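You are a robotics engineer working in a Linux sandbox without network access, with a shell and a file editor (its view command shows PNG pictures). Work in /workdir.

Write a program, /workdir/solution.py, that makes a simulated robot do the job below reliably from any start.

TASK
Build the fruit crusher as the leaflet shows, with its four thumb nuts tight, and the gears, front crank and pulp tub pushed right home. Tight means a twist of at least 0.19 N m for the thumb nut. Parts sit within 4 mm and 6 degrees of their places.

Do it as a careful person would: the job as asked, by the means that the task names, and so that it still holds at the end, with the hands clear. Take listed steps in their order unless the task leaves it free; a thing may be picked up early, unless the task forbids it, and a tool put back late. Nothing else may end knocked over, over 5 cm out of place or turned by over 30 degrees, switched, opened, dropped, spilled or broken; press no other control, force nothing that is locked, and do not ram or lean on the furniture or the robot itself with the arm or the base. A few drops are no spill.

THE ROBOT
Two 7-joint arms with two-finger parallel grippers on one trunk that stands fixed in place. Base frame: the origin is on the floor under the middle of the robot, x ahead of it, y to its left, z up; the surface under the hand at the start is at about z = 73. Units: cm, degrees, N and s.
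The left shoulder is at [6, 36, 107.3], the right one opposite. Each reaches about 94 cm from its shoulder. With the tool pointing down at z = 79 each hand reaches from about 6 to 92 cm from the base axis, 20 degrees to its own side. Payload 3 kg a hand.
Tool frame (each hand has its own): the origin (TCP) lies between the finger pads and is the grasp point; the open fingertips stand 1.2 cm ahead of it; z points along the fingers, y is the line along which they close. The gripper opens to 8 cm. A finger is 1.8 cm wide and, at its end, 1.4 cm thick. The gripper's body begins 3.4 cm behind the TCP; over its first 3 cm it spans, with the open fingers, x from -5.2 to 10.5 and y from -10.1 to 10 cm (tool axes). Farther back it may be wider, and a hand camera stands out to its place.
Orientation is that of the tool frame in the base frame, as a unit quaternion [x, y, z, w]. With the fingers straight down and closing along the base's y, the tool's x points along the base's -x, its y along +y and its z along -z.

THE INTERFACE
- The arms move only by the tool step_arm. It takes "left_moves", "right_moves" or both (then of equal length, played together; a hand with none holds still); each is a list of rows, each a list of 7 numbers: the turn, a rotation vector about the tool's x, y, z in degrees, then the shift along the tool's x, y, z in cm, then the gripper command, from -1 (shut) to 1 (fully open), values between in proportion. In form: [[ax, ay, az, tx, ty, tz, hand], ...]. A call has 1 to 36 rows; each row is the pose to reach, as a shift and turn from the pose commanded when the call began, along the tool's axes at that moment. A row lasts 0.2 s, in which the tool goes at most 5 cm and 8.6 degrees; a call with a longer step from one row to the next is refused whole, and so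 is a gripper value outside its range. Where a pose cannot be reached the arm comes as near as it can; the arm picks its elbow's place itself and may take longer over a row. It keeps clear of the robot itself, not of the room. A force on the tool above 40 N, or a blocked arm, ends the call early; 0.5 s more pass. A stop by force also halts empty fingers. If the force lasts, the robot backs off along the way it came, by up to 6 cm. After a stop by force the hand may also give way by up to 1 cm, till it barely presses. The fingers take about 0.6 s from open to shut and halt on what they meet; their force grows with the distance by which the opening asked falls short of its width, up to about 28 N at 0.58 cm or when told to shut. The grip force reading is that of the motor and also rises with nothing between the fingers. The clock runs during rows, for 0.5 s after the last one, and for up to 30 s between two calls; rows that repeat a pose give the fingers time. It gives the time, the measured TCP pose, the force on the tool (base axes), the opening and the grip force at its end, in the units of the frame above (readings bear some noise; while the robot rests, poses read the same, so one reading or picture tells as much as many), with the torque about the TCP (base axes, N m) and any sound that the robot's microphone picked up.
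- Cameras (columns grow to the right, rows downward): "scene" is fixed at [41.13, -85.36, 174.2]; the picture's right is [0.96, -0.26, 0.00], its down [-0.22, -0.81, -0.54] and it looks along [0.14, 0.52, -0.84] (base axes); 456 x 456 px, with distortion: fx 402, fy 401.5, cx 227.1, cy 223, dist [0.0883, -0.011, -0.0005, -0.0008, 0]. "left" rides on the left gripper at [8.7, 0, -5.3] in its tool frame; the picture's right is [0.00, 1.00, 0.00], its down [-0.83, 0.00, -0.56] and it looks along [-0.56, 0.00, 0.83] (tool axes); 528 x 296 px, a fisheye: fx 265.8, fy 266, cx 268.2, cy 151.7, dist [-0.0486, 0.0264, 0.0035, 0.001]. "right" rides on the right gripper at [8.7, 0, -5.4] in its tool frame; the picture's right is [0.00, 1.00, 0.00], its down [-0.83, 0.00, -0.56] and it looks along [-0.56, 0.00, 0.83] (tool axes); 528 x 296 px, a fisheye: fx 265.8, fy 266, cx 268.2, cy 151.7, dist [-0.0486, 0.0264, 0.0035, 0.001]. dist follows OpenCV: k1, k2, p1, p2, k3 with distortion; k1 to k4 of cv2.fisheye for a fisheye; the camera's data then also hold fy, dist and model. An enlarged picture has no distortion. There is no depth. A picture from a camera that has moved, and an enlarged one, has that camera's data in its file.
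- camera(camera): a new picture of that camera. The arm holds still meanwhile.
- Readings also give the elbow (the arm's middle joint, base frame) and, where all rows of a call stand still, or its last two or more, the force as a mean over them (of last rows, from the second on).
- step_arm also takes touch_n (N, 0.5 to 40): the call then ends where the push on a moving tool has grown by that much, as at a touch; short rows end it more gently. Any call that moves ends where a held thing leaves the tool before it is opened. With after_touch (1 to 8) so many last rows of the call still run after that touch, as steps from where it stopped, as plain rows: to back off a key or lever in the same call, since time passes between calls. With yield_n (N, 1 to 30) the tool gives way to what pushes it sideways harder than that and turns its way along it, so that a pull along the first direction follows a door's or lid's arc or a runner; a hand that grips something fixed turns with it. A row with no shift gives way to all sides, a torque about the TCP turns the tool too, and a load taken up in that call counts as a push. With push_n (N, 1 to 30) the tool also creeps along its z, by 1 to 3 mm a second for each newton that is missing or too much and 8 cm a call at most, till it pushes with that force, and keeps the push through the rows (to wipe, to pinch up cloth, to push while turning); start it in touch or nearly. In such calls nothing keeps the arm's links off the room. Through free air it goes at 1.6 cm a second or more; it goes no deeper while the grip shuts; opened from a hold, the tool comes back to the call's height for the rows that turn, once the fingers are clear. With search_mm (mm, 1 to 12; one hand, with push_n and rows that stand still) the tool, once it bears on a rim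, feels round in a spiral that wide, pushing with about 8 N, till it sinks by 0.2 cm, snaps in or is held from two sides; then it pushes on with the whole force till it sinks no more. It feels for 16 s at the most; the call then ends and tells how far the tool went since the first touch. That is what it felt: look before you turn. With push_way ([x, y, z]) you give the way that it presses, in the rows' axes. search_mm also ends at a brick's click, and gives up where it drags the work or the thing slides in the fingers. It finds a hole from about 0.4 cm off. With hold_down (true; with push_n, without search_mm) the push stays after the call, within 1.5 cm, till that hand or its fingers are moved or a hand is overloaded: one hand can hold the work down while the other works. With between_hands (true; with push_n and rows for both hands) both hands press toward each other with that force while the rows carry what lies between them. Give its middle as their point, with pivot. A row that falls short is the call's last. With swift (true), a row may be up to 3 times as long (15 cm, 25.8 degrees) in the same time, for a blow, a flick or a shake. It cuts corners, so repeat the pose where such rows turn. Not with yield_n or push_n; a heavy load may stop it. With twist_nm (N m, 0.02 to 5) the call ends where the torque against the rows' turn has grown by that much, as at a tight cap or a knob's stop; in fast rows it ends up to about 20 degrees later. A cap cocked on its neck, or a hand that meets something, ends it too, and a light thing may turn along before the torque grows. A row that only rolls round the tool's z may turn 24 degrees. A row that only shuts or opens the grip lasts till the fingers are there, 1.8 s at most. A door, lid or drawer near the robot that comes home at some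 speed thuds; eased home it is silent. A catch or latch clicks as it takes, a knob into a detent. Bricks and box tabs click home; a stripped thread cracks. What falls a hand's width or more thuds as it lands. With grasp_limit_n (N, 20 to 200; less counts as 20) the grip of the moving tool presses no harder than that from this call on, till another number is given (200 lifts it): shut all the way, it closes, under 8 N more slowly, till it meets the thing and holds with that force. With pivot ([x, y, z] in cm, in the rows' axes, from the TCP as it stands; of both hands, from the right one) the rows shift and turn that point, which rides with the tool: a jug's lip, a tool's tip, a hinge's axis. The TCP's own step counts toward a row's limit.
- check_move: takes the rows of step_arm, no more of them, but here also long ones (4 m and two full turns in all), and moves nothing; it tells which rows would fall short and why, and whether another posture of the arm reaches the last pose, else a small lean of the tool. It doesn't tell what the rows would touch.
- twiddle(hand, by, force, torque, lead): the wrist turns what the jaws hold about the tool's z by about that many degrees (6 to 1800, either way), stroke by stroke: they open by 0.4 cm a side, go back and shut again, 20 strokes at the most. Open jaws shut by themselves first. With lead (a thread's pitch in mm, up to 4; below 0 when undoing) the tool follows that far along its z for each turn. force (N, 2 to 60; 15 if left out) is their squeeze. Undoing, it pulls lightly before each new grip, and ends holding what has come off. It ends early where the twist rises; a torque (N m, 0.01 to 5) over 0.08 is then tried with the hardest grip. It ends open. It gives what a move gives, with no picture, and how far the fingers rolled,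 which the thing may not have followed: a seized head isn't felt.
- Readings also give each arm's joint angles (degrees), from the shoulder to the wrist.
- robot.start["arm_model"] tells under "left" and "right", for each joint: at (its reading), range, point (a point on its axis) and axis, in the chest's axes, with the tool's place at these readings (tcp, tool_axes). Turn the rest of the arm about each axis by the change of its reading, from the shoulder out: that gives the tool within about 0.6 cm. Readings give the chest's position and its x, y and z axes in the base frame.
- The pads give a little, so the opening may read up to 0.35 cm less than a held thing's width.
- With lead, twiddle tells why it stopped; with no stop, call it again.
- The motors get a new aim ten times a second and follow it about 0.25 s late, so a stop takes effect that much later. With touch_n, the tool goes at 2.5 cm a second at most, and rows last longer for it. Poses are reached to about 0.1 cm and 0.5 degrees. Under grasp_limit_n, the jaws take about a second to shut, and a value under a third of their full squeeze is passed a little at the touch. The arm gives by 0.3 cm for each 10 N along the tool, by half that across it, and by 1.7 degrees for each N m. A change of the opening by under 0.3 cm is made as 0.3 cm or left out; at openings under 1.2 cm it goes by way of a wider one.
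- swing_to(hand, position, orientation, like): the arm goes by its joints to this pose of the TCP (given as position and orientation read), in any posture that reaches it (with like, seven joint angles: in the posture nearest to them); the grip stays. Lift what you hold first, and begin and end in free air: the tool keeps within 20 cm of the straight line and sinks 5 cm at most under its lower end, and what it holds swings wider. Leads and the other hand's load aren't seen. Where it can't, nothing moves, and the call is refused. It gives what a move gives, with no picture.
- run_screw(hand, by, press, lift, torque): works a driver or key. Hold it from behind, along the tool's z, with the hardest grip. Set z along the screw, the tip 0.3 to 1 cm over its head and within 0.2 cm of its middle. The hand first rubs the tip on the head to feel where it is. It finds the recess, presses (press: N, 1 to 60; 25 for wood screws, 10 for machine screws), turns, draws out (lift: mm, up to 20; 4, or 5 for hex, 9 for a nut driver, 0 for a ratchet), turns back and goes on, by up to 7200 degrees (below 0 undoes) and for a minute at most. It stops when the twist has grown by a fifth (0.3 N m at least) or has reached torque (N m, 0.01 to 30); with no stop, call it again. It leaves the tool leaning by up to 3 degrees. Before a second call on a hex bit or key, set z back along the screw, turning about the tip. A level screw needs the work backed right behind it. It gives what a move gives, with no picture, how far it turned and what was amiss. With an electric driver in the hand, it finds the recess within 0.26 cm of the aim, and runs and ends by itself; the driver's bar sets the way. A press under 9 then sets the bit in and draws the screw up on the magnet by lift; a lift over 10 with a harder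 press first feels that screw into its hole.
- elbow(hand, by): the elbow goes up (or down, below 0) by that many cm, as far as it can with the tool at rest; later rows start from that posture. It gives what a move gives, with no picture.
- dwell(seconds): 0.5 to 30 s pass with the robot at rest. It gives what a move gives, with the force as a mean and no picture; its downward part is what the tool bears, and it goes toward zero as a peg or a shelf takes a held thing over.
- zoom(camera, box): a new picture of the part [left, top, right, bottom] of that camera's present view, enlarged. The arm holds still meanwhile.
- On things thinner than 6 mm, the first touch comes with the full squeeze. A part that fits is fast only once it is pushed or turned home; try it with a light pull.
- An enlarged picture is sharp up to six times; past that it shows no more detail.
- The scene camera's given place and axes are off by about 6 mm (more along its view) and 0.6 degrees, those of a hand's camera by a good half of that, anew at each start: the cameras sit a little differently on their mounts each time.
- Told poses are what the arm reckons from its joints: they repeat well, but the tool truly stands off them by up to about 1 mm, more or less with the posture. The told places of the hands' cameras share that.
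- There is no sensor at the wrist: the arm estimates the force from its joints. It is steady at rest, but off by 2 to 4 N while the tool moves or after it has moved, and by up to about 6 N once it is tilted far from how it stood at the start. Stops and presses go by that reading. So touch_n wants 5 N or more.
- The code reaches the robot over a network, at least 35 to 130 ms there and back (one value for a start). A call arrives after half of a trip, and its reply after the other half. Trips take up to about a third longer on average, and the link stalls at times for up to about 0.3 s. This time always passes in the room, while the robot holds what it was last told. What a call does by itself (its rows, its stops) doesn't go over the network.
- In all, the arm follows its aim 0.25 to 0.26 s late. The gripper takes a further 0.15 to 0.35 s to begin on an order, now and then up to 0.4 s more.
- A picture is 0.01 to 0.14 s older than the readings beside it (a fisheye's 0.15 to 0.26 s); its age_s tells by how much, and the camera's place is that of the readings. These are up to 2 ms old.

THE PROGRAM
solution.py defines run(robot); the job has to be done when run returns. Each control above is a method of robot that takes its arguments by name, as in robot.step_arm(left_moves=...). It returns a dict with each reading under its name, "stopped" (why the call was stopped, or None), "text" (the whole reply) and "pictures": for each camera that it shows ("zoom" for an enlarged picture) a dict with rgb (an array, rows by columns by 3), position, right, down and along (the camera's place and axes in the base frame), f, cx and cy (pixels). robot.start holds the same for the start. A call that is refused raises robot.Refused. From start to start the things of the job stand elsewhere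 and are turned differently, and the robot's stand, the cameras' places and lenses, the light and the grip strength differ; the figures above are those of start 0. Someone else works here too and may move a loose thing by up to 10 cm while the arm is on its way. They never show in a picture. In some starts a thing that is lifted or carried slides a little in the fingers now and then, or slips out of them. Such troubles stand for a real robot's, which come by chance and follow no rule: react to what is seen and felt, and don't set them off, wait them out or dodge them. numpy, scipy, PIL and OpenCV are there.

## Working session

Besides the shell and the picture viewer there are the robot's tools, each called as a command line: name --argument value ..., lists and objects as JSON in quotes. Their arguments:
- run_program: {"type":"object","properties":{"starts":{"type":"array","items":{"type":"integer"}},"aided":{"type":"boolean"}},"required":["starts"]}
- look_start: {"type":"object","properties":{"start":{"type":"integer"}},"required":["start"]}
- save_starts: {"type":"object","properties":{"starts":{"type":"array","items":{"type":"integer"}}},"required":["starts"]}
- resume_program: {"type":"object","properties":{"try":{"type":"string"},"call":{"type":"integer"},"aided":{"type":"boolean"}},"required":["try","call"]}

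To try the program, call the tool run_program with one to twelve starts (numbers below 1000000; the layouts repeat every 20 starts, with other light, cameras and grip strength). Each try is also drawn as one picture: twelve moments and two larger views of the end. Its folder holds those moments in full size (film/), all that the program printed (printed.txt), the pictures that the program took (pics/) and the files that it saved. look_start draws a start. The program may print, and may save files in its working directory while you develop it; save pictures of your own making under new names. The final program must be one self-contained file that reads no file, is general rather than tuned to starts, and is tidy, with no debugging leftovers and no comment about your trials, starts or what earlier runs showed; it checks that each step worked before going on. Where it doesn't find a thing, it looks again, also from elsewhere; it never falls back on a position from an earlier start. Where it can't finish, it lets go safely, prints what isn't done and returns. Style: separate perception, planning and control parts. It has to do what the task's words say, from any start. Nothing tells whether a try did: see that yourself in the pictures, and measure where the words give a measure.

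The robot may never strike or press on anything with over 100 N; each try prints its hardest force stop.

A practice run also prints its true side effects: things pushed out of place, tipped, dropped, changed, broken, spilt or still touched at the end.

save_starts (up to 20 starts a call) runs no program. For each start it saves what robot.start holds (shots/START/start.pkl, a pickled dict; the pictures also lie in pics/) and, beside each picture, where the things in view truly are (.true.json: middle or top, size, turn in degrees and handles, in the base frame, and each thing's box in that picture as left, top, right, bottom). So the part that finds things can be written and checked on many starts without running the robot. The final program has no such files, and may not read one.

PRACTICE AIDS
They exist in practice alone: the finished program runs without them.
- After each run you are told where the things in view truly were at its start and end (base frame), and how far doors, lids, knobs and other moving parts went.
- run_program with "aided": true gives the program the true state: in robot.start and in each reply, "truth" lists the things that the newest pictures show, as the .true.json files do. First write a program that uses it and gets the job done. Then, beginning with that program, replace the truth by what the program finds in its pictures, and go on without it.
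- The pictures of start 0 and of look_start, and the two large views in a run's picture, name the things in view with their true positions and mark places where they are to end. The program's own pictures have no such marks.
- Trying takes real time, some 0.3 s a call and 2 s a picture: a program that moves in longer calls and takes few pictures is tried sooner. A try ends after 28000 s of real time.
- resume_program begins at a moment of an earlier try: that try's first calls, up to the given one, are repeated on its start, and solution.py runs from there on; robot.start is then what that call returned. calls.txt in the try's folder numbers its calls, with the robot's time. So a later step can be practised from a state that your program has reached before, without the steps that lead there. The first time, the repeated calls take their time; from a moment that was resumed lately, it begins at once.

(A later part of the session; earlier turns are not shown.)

```bash
cd /workdir && ls && wc -l src/*.py && ls runs | tail -20
```

```text
__pycache__
dev
pics
runs
shots
solution.py
src
start0
view
   192 src/10_geometry.py
   193 src/20_models.py
   158 src/30_view.py
   236 src/32_fit.py
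   146 src/34_scene.py
   166 src/40_kin.py
   360 src/42_plan.py
   137 src/50_control.py
   353 src/55_handle.py
   313 src/60_job.py
  2254 total
026_start112
027_start122
027_start129
027_start131
027_start132
027_start137
027_start138
028_start138
029_start120
029_start121
029_start123
029_start124
029_start125
029_start126
029_start127
029_start128
029_start130
029_start133
029_start134
029_start135
```

```bash
cd /workdir && cat src/10_geometry.py src/20_models.py
```

```text
"""Builds the fruit crusher of the leaflet with a two-armed robot.

The file has six parts: geometry, the kit's models, perception, planning, control and the job.
Lengths are in cm, angles in degrees and forces in N. A pose is a 4 x 4 matrix.
"""
import collections
import functools
import itertools

import cv2
import numpy as np
from scipy.spatial import ConvexHull
from scipy.spatial.transform import Rotation

# ======================================================================================
# Geometry
# ======================================================================================

X, Y, Z = np.eye(3)


def shift(x=0.0, y=0.0, z=0.0):
    pose = np.eye(4)
    pose[:3, 3] = x, y, z
    return pose


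def turn(axis, angle=1.0):
    pose = np.eye(4)
    pose[:3, :3] = cv2.Rodrigues(np.radians(np.asarray(axis, float) * angle))[0]
    return pose


def inverse(pose):
    out = np.eye(4)
    out[:3, :3] = pose[:3, :3].T
    out[:3, 3] = -pose[:3, :3].T @ pose[:3, 3]
    return out


def apply(pose, points):
    return np.asarray(points, float) @ pose[:3, :3].T + pose[:3, 3]


def from_axes(origin, axes):
    pose = shift(*origin)
    pose[:3, :3] = Rotation.from_matrix(np.transpose(axes)).as_matrix()
    return pose


def nudged(pose, twist):
    """The pose after a twist (a shift and a rotation vector) in base axes at its own origin."""
    out = turn(twist[3:]) @ pose
    out[:3, 3] = pose[:3, 3] + twist[:3]
    return out


def from_twist(twist):
    return shift(*twist[:3]) @ turn(twist[3:])


def to_twist(pose):
    return np.r_[pose[:3, 3], Rotation.from_matrix(pose[:3, :3]).as_rotvec(degrees=True)]


def twist_between(start, goal):
    spin = Rotation.from_matrix(goal[:3, :3] @ start[:3, :3].T)
    return np.r_[goal[:3, 3] - start[:3, 3], spin.as_rotvec(degrees=True)]


def blend(start, goal, fraction):
    return nudged(start, fraction * twist_between(start, goal))


def gap(first, second):
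    """The distance and the angle between two poses."""
    twist = twist_between(first, second)
    return np.linalg.norm(twist[:3]), np.linalg.norm(twist[3:])


def heading(direction):
    return np.degrees(np.arctan2(direction[1], direction[0]))


def wrap(angle, period=360.0):
    return (angle + period / 2) % period - period / 2


def unit(vectors):
    return vectors / np.maximum(np.linalg.norm(vectors, axis=-1, keepdims=True), 1e-9)


def box(xs, ys, zs):
    """The corners of a box; each side is a pair of limits or a half width."""
    spans = [(-s, s) if np.isscalar(s) else s for s in (xs, ys, zs)]
    return np.array(list(itertools.product(*spans)), float)


def ring(radius, z, sides=32, phase=0.0):
    angles = np.radians(phase) + np.arange(sides) * 2 * np.pi / sides
    return np.c_[radius * np.cos(angles), radius * np.sin(angles), np.full(sides, float(z))]


def lathe(*profile, sides=32):
    """The corners of a convex body of revolution about z, from (radius, z) pairs."""
    return np.vstack([ring(radius, z, sides) for radius, z in profile])


def square(half, z):
    return ring(half * np.sqrt(2), z, 4, 45)


def outside_by(hull, points):
    """How far each point lies outside a flat convex hull, negative inside."""
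    return (points[..., :2] @ hull.equations[:, :2].T + hull.equations[:, 2]).max(axis=-1)


class Shape:
    """A rigid thing made of convex solids.

    `marks` are closed loops on its faces, such as the rims of holes, each with its face's normal.
    """

    def __init__(self, solids, marks=(), step=0.25):
        self.solids = [np.asarray(solid, float) for solid in solids]
        self.corners = np.vstack(self.solids)
        self.middle = (self.corners.min(axis=0) + self.corners.max(axis=0)) / 2
        self.radius = np.linalg.norm(self.corners - self.middle, axis=1).max()
        hulls = [ConvexHull(solid) for solid in self.solids]
        faces = [np.unique(hull.equations.round(6) + 0.0, axis=0) for hull in hulls]
        self.planes = np.vstack(faces)
        self.first_plane = np.cumsum([0] + [len(f) for f in faces[:-1]])
        edges = [edge for hull in hulls for edge in self._hull_edges(hull)]
        self.lines = np.array([edge[:2] for edge in edges])
        samples = self._sample(edges, step)
        samples = samples[self._on_crease(samples)]
        loops = [(a, b, normal, normal) for loop, normal in marks
                 for a, b in zip(loop, np.roll(loop, -1, axis=0))]
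        sharp = np.einsum("ij,ij->i", samples[:, 2], samples[:, 3]) < 0.92
        if loops:
            samples = np.vstack([samples, self._sample(loops, step)])
        self.sharp = np.r_[sharp, np.ones(len(samples) - len(sharp), bool)]
        self.points, self.tangents = samples[:, 0], samples[:, 1]
        self.normals = samples[:, 2:]

    @staticmethod
    def _hull_edges(hull):
        for face, neighbours in enumerate(hull.neighbors):
            for corner, other in enumerate(neighbours):
                normals = hull.equations[[face, other], :3]
                if other > face and normals[0] @ normals[1] < 0.9999:
                    yield (*hull.points[np.delete(hull.simplices[face], corner)], *normals)

    @staticmethod
    def _sample(edges, step):
        """Rows of (point, tangent as long as the piece of edge it stands for, two normals)."""
        rows = []
        for start, end, first, second in edges:
            count = max(1, int(round(np.linalg.norm(end - start) / step)))
            piece = (end - start) / count
            rows += [(start + piece * (k + 0.5), piece, first, second) for k in range(count)]
        return np.array(rows)

    def _on_crease(self, samples):
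        """False for edges that lie buried, or flush with a neighbouring solid."""
        points, first, second = samples[:, 0], samples[:, 2], samples[:, 3]
        across, out = unit(first - second) * 0.02, unit(first + second) * 0.02
        filled = sum((self.distance(points + d) < 0).astype(int) for d in (across, -across, out))
        return filled % 2 == 0

    def distance(self, points):
        """A lower bound of each point's distance from the shape, negative inside."""
        heights = points @ self.planes[:, :3].T + self.planes[:, 3]
        return np.maximum.reduceat(heights, self.first_plane, axis=1).min(axis=1)

    def hides(self, eye, points, swell=-0.01):
        """Whether the shape, grown by `swell`, stands between the eye and each point."""
        if not len(points):
            return np.zeros(0, bool)
        heights = points @ self.planes[:, :3].T + self.planes[:, 3] - swell
        rates = (eye - points) @ self.planes[:, :3].T
        rates[np.abs(rates) < 1e-9] = 1e-9
        crossing = -heights / rates
        enter = np.maximum.reduceat(np.where(rates < 0, crossing, 0), self.first_plane, axis=1)
        leave = np.minimum.reduceat(np.where(rates > 0, crossing, 1), self.first_plane, axis=1)
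        return (np.maximum(enter, 0) < np.minimum(leave, 1)).any(axis=1)

    def outline(self, eye):
        """The indices of the edge samples that show from the eye."""
        facing = np.einsum("ijk,ik->ij", self.normals, eye - self.points) > 0
        shown = np.flatnonzero((self.sharp & facing.any(axis=1)) | (facing[:, 0] != facing[:, 1]))
        return shown[~self.hides(eye, self.points[shown])]


# ======================================================================================
# The kit and the hand
# ======================================================================================
# The frame's own axes: x from its open front to its back, y to the left, z up from the table.
# Shafts lie along y, with their square ends toward -y.

SIGNS = (1, -1)
TABLE_Z = 73.0
ALONG_Y = turn(X, -90)
BOARD_TOP, NOTCH_FLOOR, WALL_TOP, SEAT_TOP, STUD_TOP, RIM_TOP = 1.6, 9.9, 12.5, 14.5, 14.9, 15.2
WALL_Y, SHAFT_X, SHAFT_Z, STUD_X = 5.6, 2.6, 11.55, 8.5
BODY_Y, SHOULDER_Y, SHAFT_END_Y = 4.25, -7.0, -10.4


def chamfered(xs, ys, zs, cut):
    """A box with its top edges cut off."""
    corners = box(xs, ys, (zs[0], zs[1] - cut))
    low, high = corners.min(axis=0) + cut, corners.max(axis=0) - cut
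    return np.vstack([corners, box((low[0], high[0]), (low[1], high[1]), zs[1:])])


def frame_shape():
    solids = [box(10.98, 9.96, (0, BOARD_TOP)), box((6.65, 7.45), 4.7, (BOARD_TOP, 2.87))]
    for side in SIGNS:
        wall = (side * 4.7, side * 6.5)
        solids.append(box(9.8, wall, (BOARD_TOP, NOTCH_FLOOR)))
        solids += [chamfered(span, wall, (NOTCH_FLOOR, WALL_TOP), 0.15)
                   for span in ((-9.8, -3.9), 1.3, (3.9, 9.8))]
        solids.append(box((side * 5.5, side * 6.7), 4.6, (7.55, SEAT_TOP)))
        solids.append(chamfered((side * 6.25, side * 6.7), 4.6, (SEAT_TOP, RIM_TOP), 0.1))
        for end in SIGNS:
            solids.append(chamfered((end * 5.5, end * 6.25), (side * 4.3, side * 4.6),
                                    (SEAT_TOP, RIM_TOP), 0.1))
            solids.append(lathe((0.385, WALL_TOP), (0.385, STUD_TOP - 0.09), (0.295, STUD_TOP),
                                sides=16) + [end * STUD_X, side * WALL_Y, 0])
    return Shape(solids)


def block_shape():
    solids = [box(0.7, 0.95, (0, 1.0))]
    for side in SIGNS:
        solids.append(np.vstack([box((side * 0.7, side * 1.25), 1.25, (0, 2.4)),
                                 box((side * 0.9, side * 1.25), 1.25, (2.6,))]))
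        solids += [box((side * 1.25, side * 1.65), (end * 0.951, end * 1.25), (0, 2.6))
                   for end in SIGNS]
    return Shape([solid - [0, 0, 1.3] for solid in solids], step=0.12)


def roller_shape():
    wave = ((2.478, 0.03), (2.465, 0.086), (2.436, 0.149), (2.36, 0.248), (2.07, 0.53))
    ridge = np.vstack([box((x,), half, BODY_Y) for x, half in wave])
    solids = [lathe((2.18, -BODY_Y), (2.18, BODY_Y), sides=36)]
    solids += [apply(turn(Z, 30 * k), ridge) for k in range(12)]
    return Shape([apply(ALONG_Y, solid) for solid in solids] + shaft_solids(7.0), step=0.25)


def shaft_solids(far_end):
    end = np.vstack([square(0.455, SHOULDER_Y), square(0.455, SHAFT_END_Y + 0.12),
                     square(0.335, SHAFT_END_Y)])
    return [apply(ALONG_Y, lathe((0.65, SHOULDER_Y), (0.65, far_end), sides=24)), apply(ALONG_Y, end)]


def bar_shape():
    holes = [(ring(0.5, face * 0.49, 20) + [end * STUD_X, 0, 0], face * Z)
             for end in SIGNS for face in SIGNS]
    return Shape([box(9.7, 0.84, 0.49)], holes, step=0.2)


def nut_shape():
    return Shape([lathe((0.785, -1.6), (0.785, 0.2)), lathe((1.32, 0.2), (1.32, 1.6))],
                 [(ring(0.45, face * 1.6, 20), face * Z) for face in SIGNS], step=0.15)


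def gear_shape():
    tooth = np.vstack([box((1.97, 2.52), 0.285, 0.55), box((2.95,), 0.115, 0.55),
                       box((1.97, 2.95), 0.02, 0.695)])
    solids = [lathe((2.07, -0.695), (2.07, 0.695), sides=36)]
    solids += [apply(turn(Z, 30 * k), tooth) for k in range(12)]
    return Shape([apply(ALONG_Y, solid) for solid in solids], step=0.17)


def bore_shape():
    """The two mouths of a gear's square hole."""
    mouths = [(apply(ALONG_Y, square(0.595, face * 0.695)), face * Y) for face in SIGNS]
    return Shape([box(0.03, 0.03, 0.03)], mouths, step=0.06)


def crank_shape():
    """The origin is the socket's mouth; the arm lies along x."""
    handle = lathe((0.79, -2.9), (1.07, -3.38), (1.07, -7.42), (0.79, -7.9), sides=24)
    return Shape([apply(ALONG_Y, lathe((1.095, -2.9), (1.095, 0))),
                  box((0, 7.78), (-2.9, -2.35), 0.65), apply(ALONG_Y, handle) + [7, 0, 0]],
                 [(apply(ALONG_Y, square(0.595, 0)), Y)], step=0.15)


def hopper_shape():
    levels = [(6.15, 4.2, 0), (6.15, 4.2, 1.2), (7.5, 7, 6.2), (7.5, 7, 7.8)]
    solids = []
    for tier, side in itertools.product(zip(levels, levels[1:]), SIGNS):
        solids.append(np.vstack([box((side * (x - 0.3), side * x), y, (z,)) for x, y, z in tier]))
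        solids.append(np.vstack([box(x - 0.3, (side * (y - 0.3), side * y), (z,))
                                 for x, y, z in tier]))
    return Shape(solids)


def tub_shape():
    solids = [box(6.4, 4.3, (0, 0.3)), box((-10, -6.4), 1.2, (2.75, 4.4))]
    for side in SIGNS:
        solids += [box(6.4, (side * 4, side * 4.3), (0.3, 5)),
                   box((side * 6.1, side * 6.4), 4, (0.3, 5))]
    return Shape(solids)


def roller_rack_shape():
    solids = [box(7.38, 7.4, (0, 0.78))]
    for side in SIGNS:
        rail = (side * 4.92, side * 6.12)
        solids.append(box(6.9, rail, (0.78, 3)))
        solids += [box(span, rail, (3, 3.95)) for span in ((-6.9, -4.95), 3.48, (4.95, 6.9))]
    return Shape(solids, step=0.4)


def gear_rack_shape():
    solids = [box(3.95, 4.92, (0, 1.18))]
    for middle, side in itertools.product((2.7, -2.7), SIGNS):
        solids += [box(3.18, (middle + side * 0.86, middle + side * 1.22), (1.18, 2.6)),
                   box((side * 2.83, side * 3.18), (middle - 0.86, middle + 0.86), (1.18, 2.6))]
    return Shape(solids, step=0.3)


def leaflet_shape():
    """The origin is the middle of the lower edge; the marks are the frames round the drawings."""
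    slope = turn(Y, -60.6)
    panels = [(0.85, 27.3, 20.2, -20.2), (9.75, 18.6, 20.2, -20.2), (9.75, 27.3, 0, -10.1),
              (0.85, 27.3, 20.2, 10.1)]
    marks = [(apply(slope, box(panel[:2], panel[2:], (0,))[[0, 1, 3, 2]]), slope[:3, 2])
             for panel in panels]
    return Shape([np.vstack([box((15.7,), 21.1, (0,)), apply(slope, box((0, 30.5), 21.1, (0,)))])],
                 marks, step=0.8)


def pad_shape():
    """The black pad of the finger on the tool's +y side."""
    depth = (0.005, 0.95)
    return Shape([np.vstack([box(0.878, depth, (-0.53, 0.98)), box(0.75, depth, (1.08,)),
                             box(0.51, depth, (1.21,))])], step=0.08)


def finger_shape():
    """The finger on the tool's +y side, with its pad's face at y = 0."""
    return Shape([np.vstack([box(0.88, (0, 1.5), (-0.6, 0.9)), box(0.58, (0, 1.5), (1.2,))]),
                  np.vstack([box(0.9, (0.75, 1.7), (-0.6,)), box(1.05, (1.8, 2.65), (-2.2,))]),
                  box(1.05, (1.1, 2.65), (-3.4, -2.2))], step=0.3)


def palm_shape():
    return Shape([np.vstack([box(1.7, 10.1, (-3.4, -10.3)), box(2.1, 5, (-3.4,)),
                             box(3.2, 4, (-8, -10.3))])], step=0.8)


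def wrist_shape():
    """The wrist, and the camera and plug that stand out from it, in the tool's frame."""
    return Shape([box((6.9, 10.8), 1.5, (-4.6, -8.7)), box((3, 8), 1, (-7, -11)),
                  box((-5.2, -2.5), 2.2, (-4.1, -8.4)), box(4, 8.8, (-11.5, -15)),
                  lathe((4.2, -10.3), (4.8, -11.3), (5.5, -19), (5.5, -29), sides=12)], step=0.8)


SHAPES = {"frame": frame_shape(), "block": block_shape(), "roller": roller_shape(),
          "bar": bar_shape(), "nut": nut_shape(), "gear": gear_shape(), "crank": crank_shape(),
          "hopper": hopper_shape(), "tub": tub_shape(), "roller rack": roller_rack_shape(),
          "gear rack": gear_rack_shape(), "leaflet": leaflet_shape()}
SHAFT, BORE, PAD = Shape(shaft_solids(-BODY_Y), step=0.07), bore_shape(), pad_shape()
FINGER, PALM, WRIST = finger_shape(), palm_shape(), wrist_shape()
RACK_LOADS = {
    "roller rack": [("roller", shift(side * 4.22, 0, 3.65) @ turn(Y, side * 7.5))
                    for side in SIGNS],
    "gear rack": [("gear", shift(0, side * 2.7, 4.07) @ turn(Y, -15)) for side in SIGNS]}
COUNTS = {"leaflet": 1, "roller rack": 1, "gear rack": 1, "hopper": 1, "tub": 1, "bar": 2,
          "crank": 1, "block": 4, "nut": 4, "roller": 2, "gear": 2}
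# The attitudes in which a thing may come to lie after a fall.
RESTS = dict.fromkeys(COUNTS, [np.eye(4)]) | {
    "block": [np.eye(4), turn(X, 90), turn(Y, 90), turn(X, 180)],
    "nut": [np.eye(4), turn(X, 76), turn(X, 180)], "roller": [turn(Y, roll) for roll in (0, 30, 60)],
    "gear": [turn(Y, 15), turn(X, 90)], "crank": [np.eye(4), turn(Y, 180)]}
POINTING_DOWN = turn(Y, 180)


def hand_bodies(tool, opening):
    """The hand as (shape, pose) pairs."""
    return [(FINGER, tool @ shift(y=opening / 2)),
            (FINGER, tool @ turn(Z, 180) @ shift(y=opening / 2)), (PALM, tool), (WRIST, tool)]
```

```bash
cd /workdir && cat src/30_view.py src/32_fit.py
```

```text
# ======================================================================================
# Perception
# ======================================================================================

class View:
    """An undistorted picture from a hand camera, with the tool's pose and opening at the time.

    `told` is the camera's given pose and `pose` the one in use.
    """

    def __init__(self, picture, tool, opening):
        self.rgb = np.asarray(picture["rgb"])
        self.focal = float(picture["f"])
        self.centre = np.array([picture["cx"], picture["cy"]], float)
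        self.size = np.array(self.rgb.shape[1::-1])
        self.told = from_axes(picture["position"], [picture[k] for k in ("right", "down", "along")])
        self.pose, self.tool, self.opening = self.told, tool, opening
        self.screens = hand_bodies(tool, opening)[:3]
        tone = np.sqrt(self.rgb.astype(np.float32) + 8) * 16
        self.tone = cv2.GaussianBlur(tone, (0, 0), 0.8)

    def corrected(self, offset):
        """The camera's pose if it sits off its given mount by this twist, in the tool's axes."""
        return nudged(self.told, (np.reshape(offset, (2, 3)) @ self.tool[:3, :3].T).ravel())

    @property
    def eye(self):
        return self.pose[:3, 3]

    def scale_at(self, shape, pose):
        """Pixels to the cm at a body's middle."""
        return self.focal / np.linalg.norm(apply(pose, shape.middle) - self.eye)

    def project(self, points):
        local = apply(inverse(self.pose), points)
        return local[..., :2] / np.maximum(local[..., 2:], 1e-3) * self.focal + self.centre

    def shows(self, pixels, margin=3):
        return ((pixels >= margin) & (pixels <= self.size - 1 - margin)).all(axis=-1)

    def on_level(self, pixels, z):
        """Where the rays through these pixels meet the level z."""
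        flat = (np.asarray(pixels, float) - self.centre) / self.focal
        rays = np.concatenate([flat, np.ones_like(flat[..., :1])], axis=-1) @ self.pose[:3, :3].T
        return self.eye + rays * (z - self.eye[2]) / rays[..., 2:]

    def in_sight(self, points, others, swell):
        """Whether each point is hidden neither by the hand nor by one of the other bodies."""
        free = np.ones(len(points), bool)
        rays = unit(points - self.eye)
        for shape, pose in [*self.screens, *others]:
            aside = np.linalg.norm(np.cross(rays, apply(pose, shape.middle) - self.eye), axis=1)
            near = free & (aside < shape.radius + swell)
            if near.any():
                back = inverse(pose)
                free[near] = ~shape.hides(apply(back, self.eye), apply(back, points[near]), swell)
        return free

    def edges_of(self, shape, pose, others=()):
        """The shape's visible edge samples: indices, pixels, unit normals and lengths in pixels."""
        index = shape.outline(apply(inverse(pose), self.eye))
        index = index[self.shows(self.project(apply(pose, shape.points[index])))]
        index = index[self.in_sight(apply(pose, shape.points[index]), others, 0.03)]
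        pixels = self.project(apply(pose, shape.points[index]))
        along = self.project(apply(pose, shape.points[index] + shape.tangents[index])) - pixels
        return index, pixels, unit(along)[:, ::-1] * [1, -1], np.linalg.norm(along, axis=1)

    def steps_across(self, pixels, normals, reach):
        """The colour steps along each normal: their offsets in pixels and their strengths."""
        ticks = np.arange(-reach - 2, reach + 3)
        line = pixels[:, None] + normals[:, None] * ticks[:, None]
        side = (normals[:, ::-1] * [1, -1])[:, None] * 2
        rails = [cv2.remap(self.tone, (line + k * side).astype(np.float32), None,
                           cv2.INTER_LINEAR, borderMode=cv2.BORDER_REPLICATE) for k in (-1, 0, 1)]
        mean = sum(rails) / 3
        slope = np.linalg.norm(mean[:, 2:] - mean[:, :-2], axis=2) / 2
        skew = np.linalg.norm(rails[2] - rails[0], axis=2)[:, 2:-2] / 4
        before, here, after = slope[:, :-2], slope[:, 1:-1], slope[:, 2:]
        peak = (here >= before) & (here > after) & (here > 1.3) & (skew < 0.45 * here + 0.3)
        nudge = (before - after) / np.minimum(2 * (before - 2 * here + after), -1e-6)
        return ticks[2:-2] + np.clip(nudge, -0.5, 0.5), here * peak

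    def nearest_steps(self, pixels, normals, reach):
        """For each normal, the offset of the likeliest step and how far to trust it (0 to 1)."""
        offsets, strengths = self.steps_across(pixels, normals, int(np.ceil(reach)))
        trust = strengths / (strengths + 4)
        best = np.argmax(trust * np.exp(-(offsets / reach) ** 2), axis=1)
        rows = np.arange(len(pixels))
        return offsets[rows, best], trust[rows, best]

    def edge_distances(self):
        """For each of twelve directions, the distance to an edge that runs that way, in 1/4 pixels."""
        dx, dy = (cv2.Sobel(self.tone, cv2.CV_32F, *order) for order in ((1, 0), (0, 1)))
        xx, yy, xy = ((a * b).sum(axis=2) for a, b in ((dx, dx), (dy, dy), (dx, dy)))
        strength = np.sqrt(xx + yy)
        normal = np.arctan2(cv2.blur(2 * xy, (3, 3)), cv2.blur(xx - yy, (3, 3))) / 2
        floor = max(14.0, 2.2 * float(np.median(strength)))
        edges = cv2.Canny((strength * np.cos(normal)).astype(np.int16),
                          (strength * np.sin(normal)).astype(np.int16),
                          floor, 2 * floor, L2gradient=True) > 0
        maps = []
        for direction in range(0, 180, 15):
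            alike = np.abs(wrap(np.degrees(normal) + 90 - direction, 180)) < 18
            distances = cv2.distanceTransform((~(edges & alike)).astype(np.uint8), cv2.DIST_L2, 3)
            maps.append(np.minimum(4 * distances + 0.5, 255).astype(np.uint8))
        return np.array(maps)

    def segments(self):
        """The picture's straight edges, as pairs of pixels."""
        finder = cv2.createLineSegmentDetector()
        found = [finder.detect(np.ascontiguousarray(self.rgb[..., channel]))[0]
                 for channel in (0, 2)]
        ends = np.vstack([np.zeros((0, 1, 4)), *(f for f in found if f is not None)])
        return ends.reshape(-1, 2, 2)

    def colours(self):
        """Masks of the kit's colours; bare metal and white plastic count as pale."""
        smooth = cv2.GaussianBlur(self.rgb, (0, 0), 1.0)
        red, green, blue = np.log(smooth.astype(np.float32) + 6).transpose(2, 0, 1)
        warmth = red - blue
        ground = min(0.6, np.percentile(warmth, 70))
        masks = {"green": green - red > 0.25, "table": np.abs(warmth - ground) < 0.13}
        masks["pale"] = ~masks["green"] & (warmth < 0.8)
        masks["warm"] = (warmth > ground + 0.2) | ((smooth[..., 0] > 235) & (warmth > 0.1))
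        masks["dark"] = masks["pale"] & (green < np.percentile(green, 70) - 0.35)
        return masks

    def patches(self, colour):
        """The middle pixels of the patches of a colour, largest first."""
        _, _, sizes, middles = cv2.connectedComponentsWithStats(self.colours[colour].astype(np.uint8))
        return middles[1:][np.argsort(-sizes[1:, cv2.CC_STAT_AREA])]

    def coloured(self, colour, pixels):
        column, row = np.moveaxis(np.clip(np.rint(pixels), 0, self.size - 1).astype(int), -1, 0)
        return self.colours[colour][row, column] & self.shows(pixels, 0)

    def rate(self, shape, index, poses, tolerance):
        """For each pose, the share of these edge samples that fall near a like edge."""
        if len(poses) > 500:
            return np.concatenate([self.rate(shape, index, half, tolerance)
                                   for half in np.array_split(poses, 2)])
        local = (inverse(self.pose) @ poses).astype(np.float32)
        spin = local[:, :3, :3].transpose(0, 2, 1)
        points = shape.points[index].astype(np.float32) @ spin + local[:, None, :3, 3]
        tangents = shape.tangents[index].astype(np.float32) @ spin
        flat = points[..., :2] / np.maximum(points[..., 2:], 0.1)
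        along = tangents[..., :2] - flat * tangents[..., 2:]
        pixels = flat * self.focal + self.centre
        column, row = np.moveaxis(np.clip(np.rint(pixels), 0, self.size - 1).astype(int), -1, 0)
        direction = np.rint(np.arctan2(along[..., 1], along[..., 0]) * 12 / np.pi).astype(int) % 12
        near = np.maximum(0, 1 - self.edge_distances[direction, row, column] / min(4 * tolerance, 255))
        weights = np.linalg.norm(along, axis=2)
        return (near * weights * self.shows(pixels, 0)).sum(axis=1) / weights.sum(axis=1)


def thinned(index, most):
    return index[np.linspace(0, len(index) - 1, min(most, len(index))).astype(int)]


def align(sightings, slack, reaches=(6, 4, 3, 2)):
    """The unknowns that lay model edges best on picture edges.

    A sighting is (view, shape, others, place): `place` maps the unknowns to the poses of the
    camera and the shape, and `others` may hide it. `slack` is each unknown's expected size.
    """
    slack = np.asarray(slack, float)
    unknowns = np.zeros(len(slack))
    for reach in reaches:
        matches = []
        for view, shape, others, place in sightings:
            view.pose, pose = place(unknowns * slack)
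            index, pixels, normals, lengths = view.edges_of(shape, pose, others)
            if len(index):
                offsets, trust = view.nearest_steps(pixels, normals, reach)
                weights = trust * np.minimum(lengths, 12) / 15
                matches.append((view, place, shape.points[index], normals,
                                pixels + normals * offsets[:, None],
                                weights * min(1, 60 / (weights.sum() + 1e-9))))
        for _ in range(3):
            normal, right = np.eye(len(slack)), -unknowns
            for view, place, points, normals, targets, weights in matches:
                trials = [place(u * slack) for u in [unknowns, *(unknowns + 1e-3 * np.eye(len(slack)))]]
                local = np.array([apply(inverse(camera) @ pose, points) for camera, pose in trials])
                pixels = local[..., :2] / local[..., 2:] * view.focal + view.centre
                misses = ((pixels - targets) * normals).sum(axis=2)
                noise = np.hypot(0.4, 0.015 * view.focal / local[0, :, 2])
                weight = weights / (1 + (misses[0] / (0.35 * reach)) ** 2) / noise ** 2
                slopes = (misses[1:] - misses[0]) / 1e-3
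                normal = normal + (slopes * weight) @ slopes.T
                right = right - (slopes * weight) @ misses[0]
            unknowns = unknowns + np.linalg.solve(normal, right)
    for view, _, _, place in sightings:
        view.pose = place(unknowns * slack)[0]
    return unknowns * slack


def support(views, shape, pose, others=()):
    """The share of the shape's visible edges that the pictures bear out.

    Edges count in three groups by direction, so that one long line doesn't pass for a thing.
    """
    found, total = np.zeros(3), np.full(3, 1e-6)
    for view in views:
        index, pixels, normals, lengths = view.edges_of(shape, pose, others)
        if len(index):
            close = max(1.2, 0.035 * view.scale_at(shape, pose))
            offsets, trust = view.nearest_steps(pixels, normals, close + 1)
            group = np.abs(shape.tangents[index]).argmax(axis=1)
            borne = (np.abs(offsets) < close) * np.minimum(1, trust / 0.45)
            found += np.bincount(group, lengths * borne, 3)
            total += np.bincount(group, lengths, 3)
    mean = np.exp(np.average(np.log(found / total + 0.03), weights=total ** 0.5)) - 0.03
    return mean * min(1, total.sum() / 40)


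def fit(views, shape, pose, slack, others=(), pivot=None, reaches=(6, 4, 3, 2)):
    """Refines a pose that is already right to a few pixels. Returns it with its support.

    `slack` tells how far the pose may shift along, and turn about, the axes of `pivot`.
    """
    pivot = shift(*pose[:3, 3]) if pivot is None else pivot
    rest = inverse(pivot) @ pose

    def place(camera):
        return lambda twist: (camera, pivot @ from_twist(twist) @ rest)

    twist = align([(view, shape, others, place(view.pose)) for view in views], slack, reaches)
    found = pivot @ from_twist(twist) @ rest
    return found, support(views, shape, found, others)


def search(views, shape, pose, slack, others=(), pivot=None):
    """Finds a pose that may be off by two or three times `slack`. Returns it with its support."""
    slack = np.asarray(slack, float)
    pivot = shift(*pose[:3, 3]) if pivot is None else pivot
    rest = inverse(pivot) @ pose
    results = [fit(views, shape, pose, slack, others, pivot)]
    seen = [(view, thinned(index, 160)) for view in views
            if len(index := view.edges_of(shape, pose, others)[0]) > 10]
    if not seen:
        return results[0]
    random = np.random.default_rng(0)
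    spread = max(slack[:3].max(), 0.6 * shape.radius * np.radians(slack[3:].max()))
    leaders = np.zeros((1, 6))
    for scale, count in ((1, 1500), (0.35, 700), (0.12, 500), (0.04, 300)):
        twists = np.resize(leaders, (count, 6)) + random.normal(size=(count, 6)) * slack * scale
        twists[:len(leaders)] = leaders
        moves = np.tile(np.eye(4), (count, 1, 1))
        moves[:, :3, :3] = Rotation.from_rotvec(twists[:, 3:], degrees=True).as_matrix()
        moves[:, :3, 3] = twists[:, :3]
        rating = sum(view.rate(shape, index, pivot @ moves @ rest,
                               2 + 0.5 * spread * scale * view.scale_at(shape, pose))
                     for view, index in seen)
        leaders = distinct(twists[np.argsort(-rating)[:200]], slack * max(scale / 2, 0.15),
                           count // 50)
    for moved in (pivot @ from_twist(twist) for twist in leaders[:2]):
        results.append(fit(views, shape, moved @ rest, slack, others, moved))
    return max(results, key=lambda result: result[1])


def distinct(rows, spacing, most):
    """The first rows that differ from all earlier ones by more than `spacing` in some column."""
    kept = rows[:1]
    for row in rows[1:]:
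        if len(kept) < most and (np.abs(kept - row) > spacing).any(axis=1).all():
            kept = np.vstack([kept, row])
    return kept


def calibrate(frame_views, pad_views, frame):
    """A hand camera's offset from its given mount, and the frame's pose.

    The finger pads, seen at known openings, fix the camera's place; the frame, seen from
    several sides, fixes its direction.
    """
    view = pad_views[-1]
    pair = Shape([apply(inverse(view.tool) @ pose, PAD.corners) for _, pose in view.screens[:2]],
                 step=0.1)
    pads = [(view, pose) for view in pad_views for _, pose in view.screens[:2]]
    for view in pad_views:
        view.screens = []
    seen = search([view], pair, view.tool, [0.3] * 3 + [0.01] * 3)[0]
    first = np.r_[apply(inverse(seen), view.tool[:3, 3]), 0, 0, 0]
    for view in frame_views:
        view.pose = view.corrected(first)
    frame = search(frame_views, SHAPES["frame"], frame, [0.4, 0.4, 0.3, 0.01, 0.01, 0.5])[0]

    def pad_place(view, pose):
        return lambda x: (view.corrected(first + x[:6]), pose)

    def frame_place(view, own):
        return lambda x: (view.corrected(first + x[:6] + x[own:own + 6]), nudged(frame, x[6:12]))

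    sightings = [(view, PAD, (), pad_place(view, pose)) for view, pose in pads]
    sightings += [(view, SHAPES["frame"], (), frame_place(view, 12 + 6 * k))
                  for k, view in enumerate(frame_views)]
    slack = [0.2] * 3 + [0.4] * 3 + [0.5, 0.5, 0.5, 0.02, 0.02, 1]
    found = align(sightings, slack + ([0.05] * 3 + [0.06] * 3) * len(frame_views), (8, 6, 4, 3, 2))
    calibrate.found = found  #D
    return first + found[:6], nudged(frame, found[6:12])


COLOURS = {"frame": "green", "crank": "green", "block": "warm", "gear": "warm", "nut": "dark",
           "gear rack": "warm"}
SURE = 0.45
ON_TABLE = np.array([0.3, 0.3, 0.05, 0.1, 0.1, 4])
SNUG, SLIPPED = [0.12, 0.1, 0.12, 0.5, 1.5, 0.5], [0.4, 0.1, 0.4, 1, 12, 1]


class Finder:
    """Finds things of one kind that rest on a level surface in a given attitude."""

    def __init__(self, kind, attitude=np.eye(4)):
        self.kind, self.colour = kind, COLOURS.get(kind, "pale")
        self.shape = SHAPES[kind]
        if kind in RACK_LOADS:
            self.shape = Shape(self.shape.solids + [apply(pose, solid) for load, pose in RACK_LOADS[kind]
                                                    for solid in SHAPES[load].solids], step=0.5)
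        self.rest = shift(z=-apply(attitude, self.shape.corners)[:, 2].min()) @ attitude
        above = apply(inverse(self.rest), [0, 0, 50])
        self.index = thinned(self.shape.outline(above), 140)
        middles = np.array([solid.mean(axis=0) for solid in self.shape.solids])
        spots = np.vstack([(solid + middle) / 2 for solid, middle in zip(self.shape.solids, middles)])
        self.spots = apply(self.rest, spots[thinned(np.arange(len(spots)), 30)])
        lines = self.shape.lines[~self.shape.hides(above, self.shape.lines.mean(axis=1))]
        lines = apply(self.rest, lines)
        lines = lines[np.abs(lines[:, 0, 2] - lines[:, 1, 2]) < 0.05]
        lines = lines[np.argsort(-np.linalg.norm(lines[:, 0] - lines[:, 1], axis=1)
                                 - 0.01 * lines[:, 0, 2], kind="stable")]
        self.lines = distinct(lines.reshape(-1, 6), 0.25, 10).reshape(-1, 2, 3)
        self.round = kind == "nut" and abs(attitude[2, 2]) > 0.99

    def _along_segments(self, view, level):
        """Rows of (x, y, yaw) that lay a long edge of the model on a straight edge of the picture."""
        guesses = []
        for line in self.lines:
            ends = view.on_level(view.segments, level + line[0, 2])[..., :2]
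            share = np.linalg.norm(ends[:, 1] - ends[:, 0], axis=1) / np.linalg.norm(line[1] - line[0])
            ends = ends[(share > 0.22) & (share < 1.15)] @ [1, 1j]
            own = line[:, :2] @ [1, 1j]
            for pair, end in itertools.product((ends, ends[:, ::-1]), (0, 1)):
                yaw = np.angle((pair[:, 1] - pair[:, 0]) / (own[1] - own[0]))
                origin = pair[:, end] - own[end] * np.exp(1j * yaw)
                guesses.append(np.c_[origin.real, origin.imag, np.degrees(yaw)])
        return np.vstack(guesses)

    def _on_colour(self, view, level, others, scale):
        """Rows of (x, y, yaw) on patches of the thing's colour that nothing known accounts for."""
        stride = max(2, int(0.14 * self.shape.radius * scale))
        patches = cv2.morphologyEx(view.colours[self.colour].astype(np.uint8), cv2.MORPH_CLOSE,
                                   np.ones((int(1.2 * scale) | 1,) * 2, np.uint8))
        pixels = np.argwhere(patches[::stride, ::stride])[:, ::-1] * stride
        places = view.on_level(pixels, level + self.rest[2, 3])
        places = places[unclaimed(view, places, others)]
        yaws = [0] if self.round else np.arange(0, 360, 12)
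        return np.c_[np.repeat(places[:, :2], len(yaws), axis=0), np.tile(yaws, len(places))]

    def _poses(self, guesses, level):
        poses = np.tile(np.eye(4), (len(guesses), 1, 1))
        poses[:, :3, :3] = Rotation.from_euler("z", guesses[:, 2:], degrees=True).as_matrix()
        poses[:, :2, 3], poses[:, 2, 3] = guesses[:, :2], level
        return poses

    def find(self, view, level, others, most):
        """(pose, support) of the best matches in a picture."""
        scale = view.focal / (view.eye[2] - level)
        if self.shape.radius > 4:
            guesses = self._along_segments(view, level)
        else:
            guesses = self._on_colour(view, level, others, scale)
        guesses = guesses[thinned(np.arange(len(guesses)), 30000)]
        if not len(guesses):
            return []
        poses = self._poses(guesses, level)
        spots = self.spots @ poses[:, :3, :3].transpose(0, 2, 1) + poses[:, None, :3, 3]
        likely = view.coloured(self.colour, view.project(spots)).mean(axis=1) > 0.3
        likely[likely] = unclaimed(view, spots[likely].mean(axis=1), others)
        guesses, poses = guesses[likely], poses[likely] @ self.rest
        if not len(guesses):
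            return []
        rating = view.rate(self.shape, self.index, poses, 2 + 0.3 * scale)
        order = np.argsort(-rating)[:400]
        best = distinct(np.c_[guesses[order, :2], order], [1.2, 1.2, np.inf], most)[:, 2].astype(int)
        return [search([view], self.shape, poses[k], ON_TABLE, others) for k in best if rating[k] > 0.3]


def unclaimed(view, points, others):
    """Whether each point is in plain sight, with no known thing round it or right behind it."""
    return view.in_sight(points + unit(points - view.eye), others, 0.2)
```

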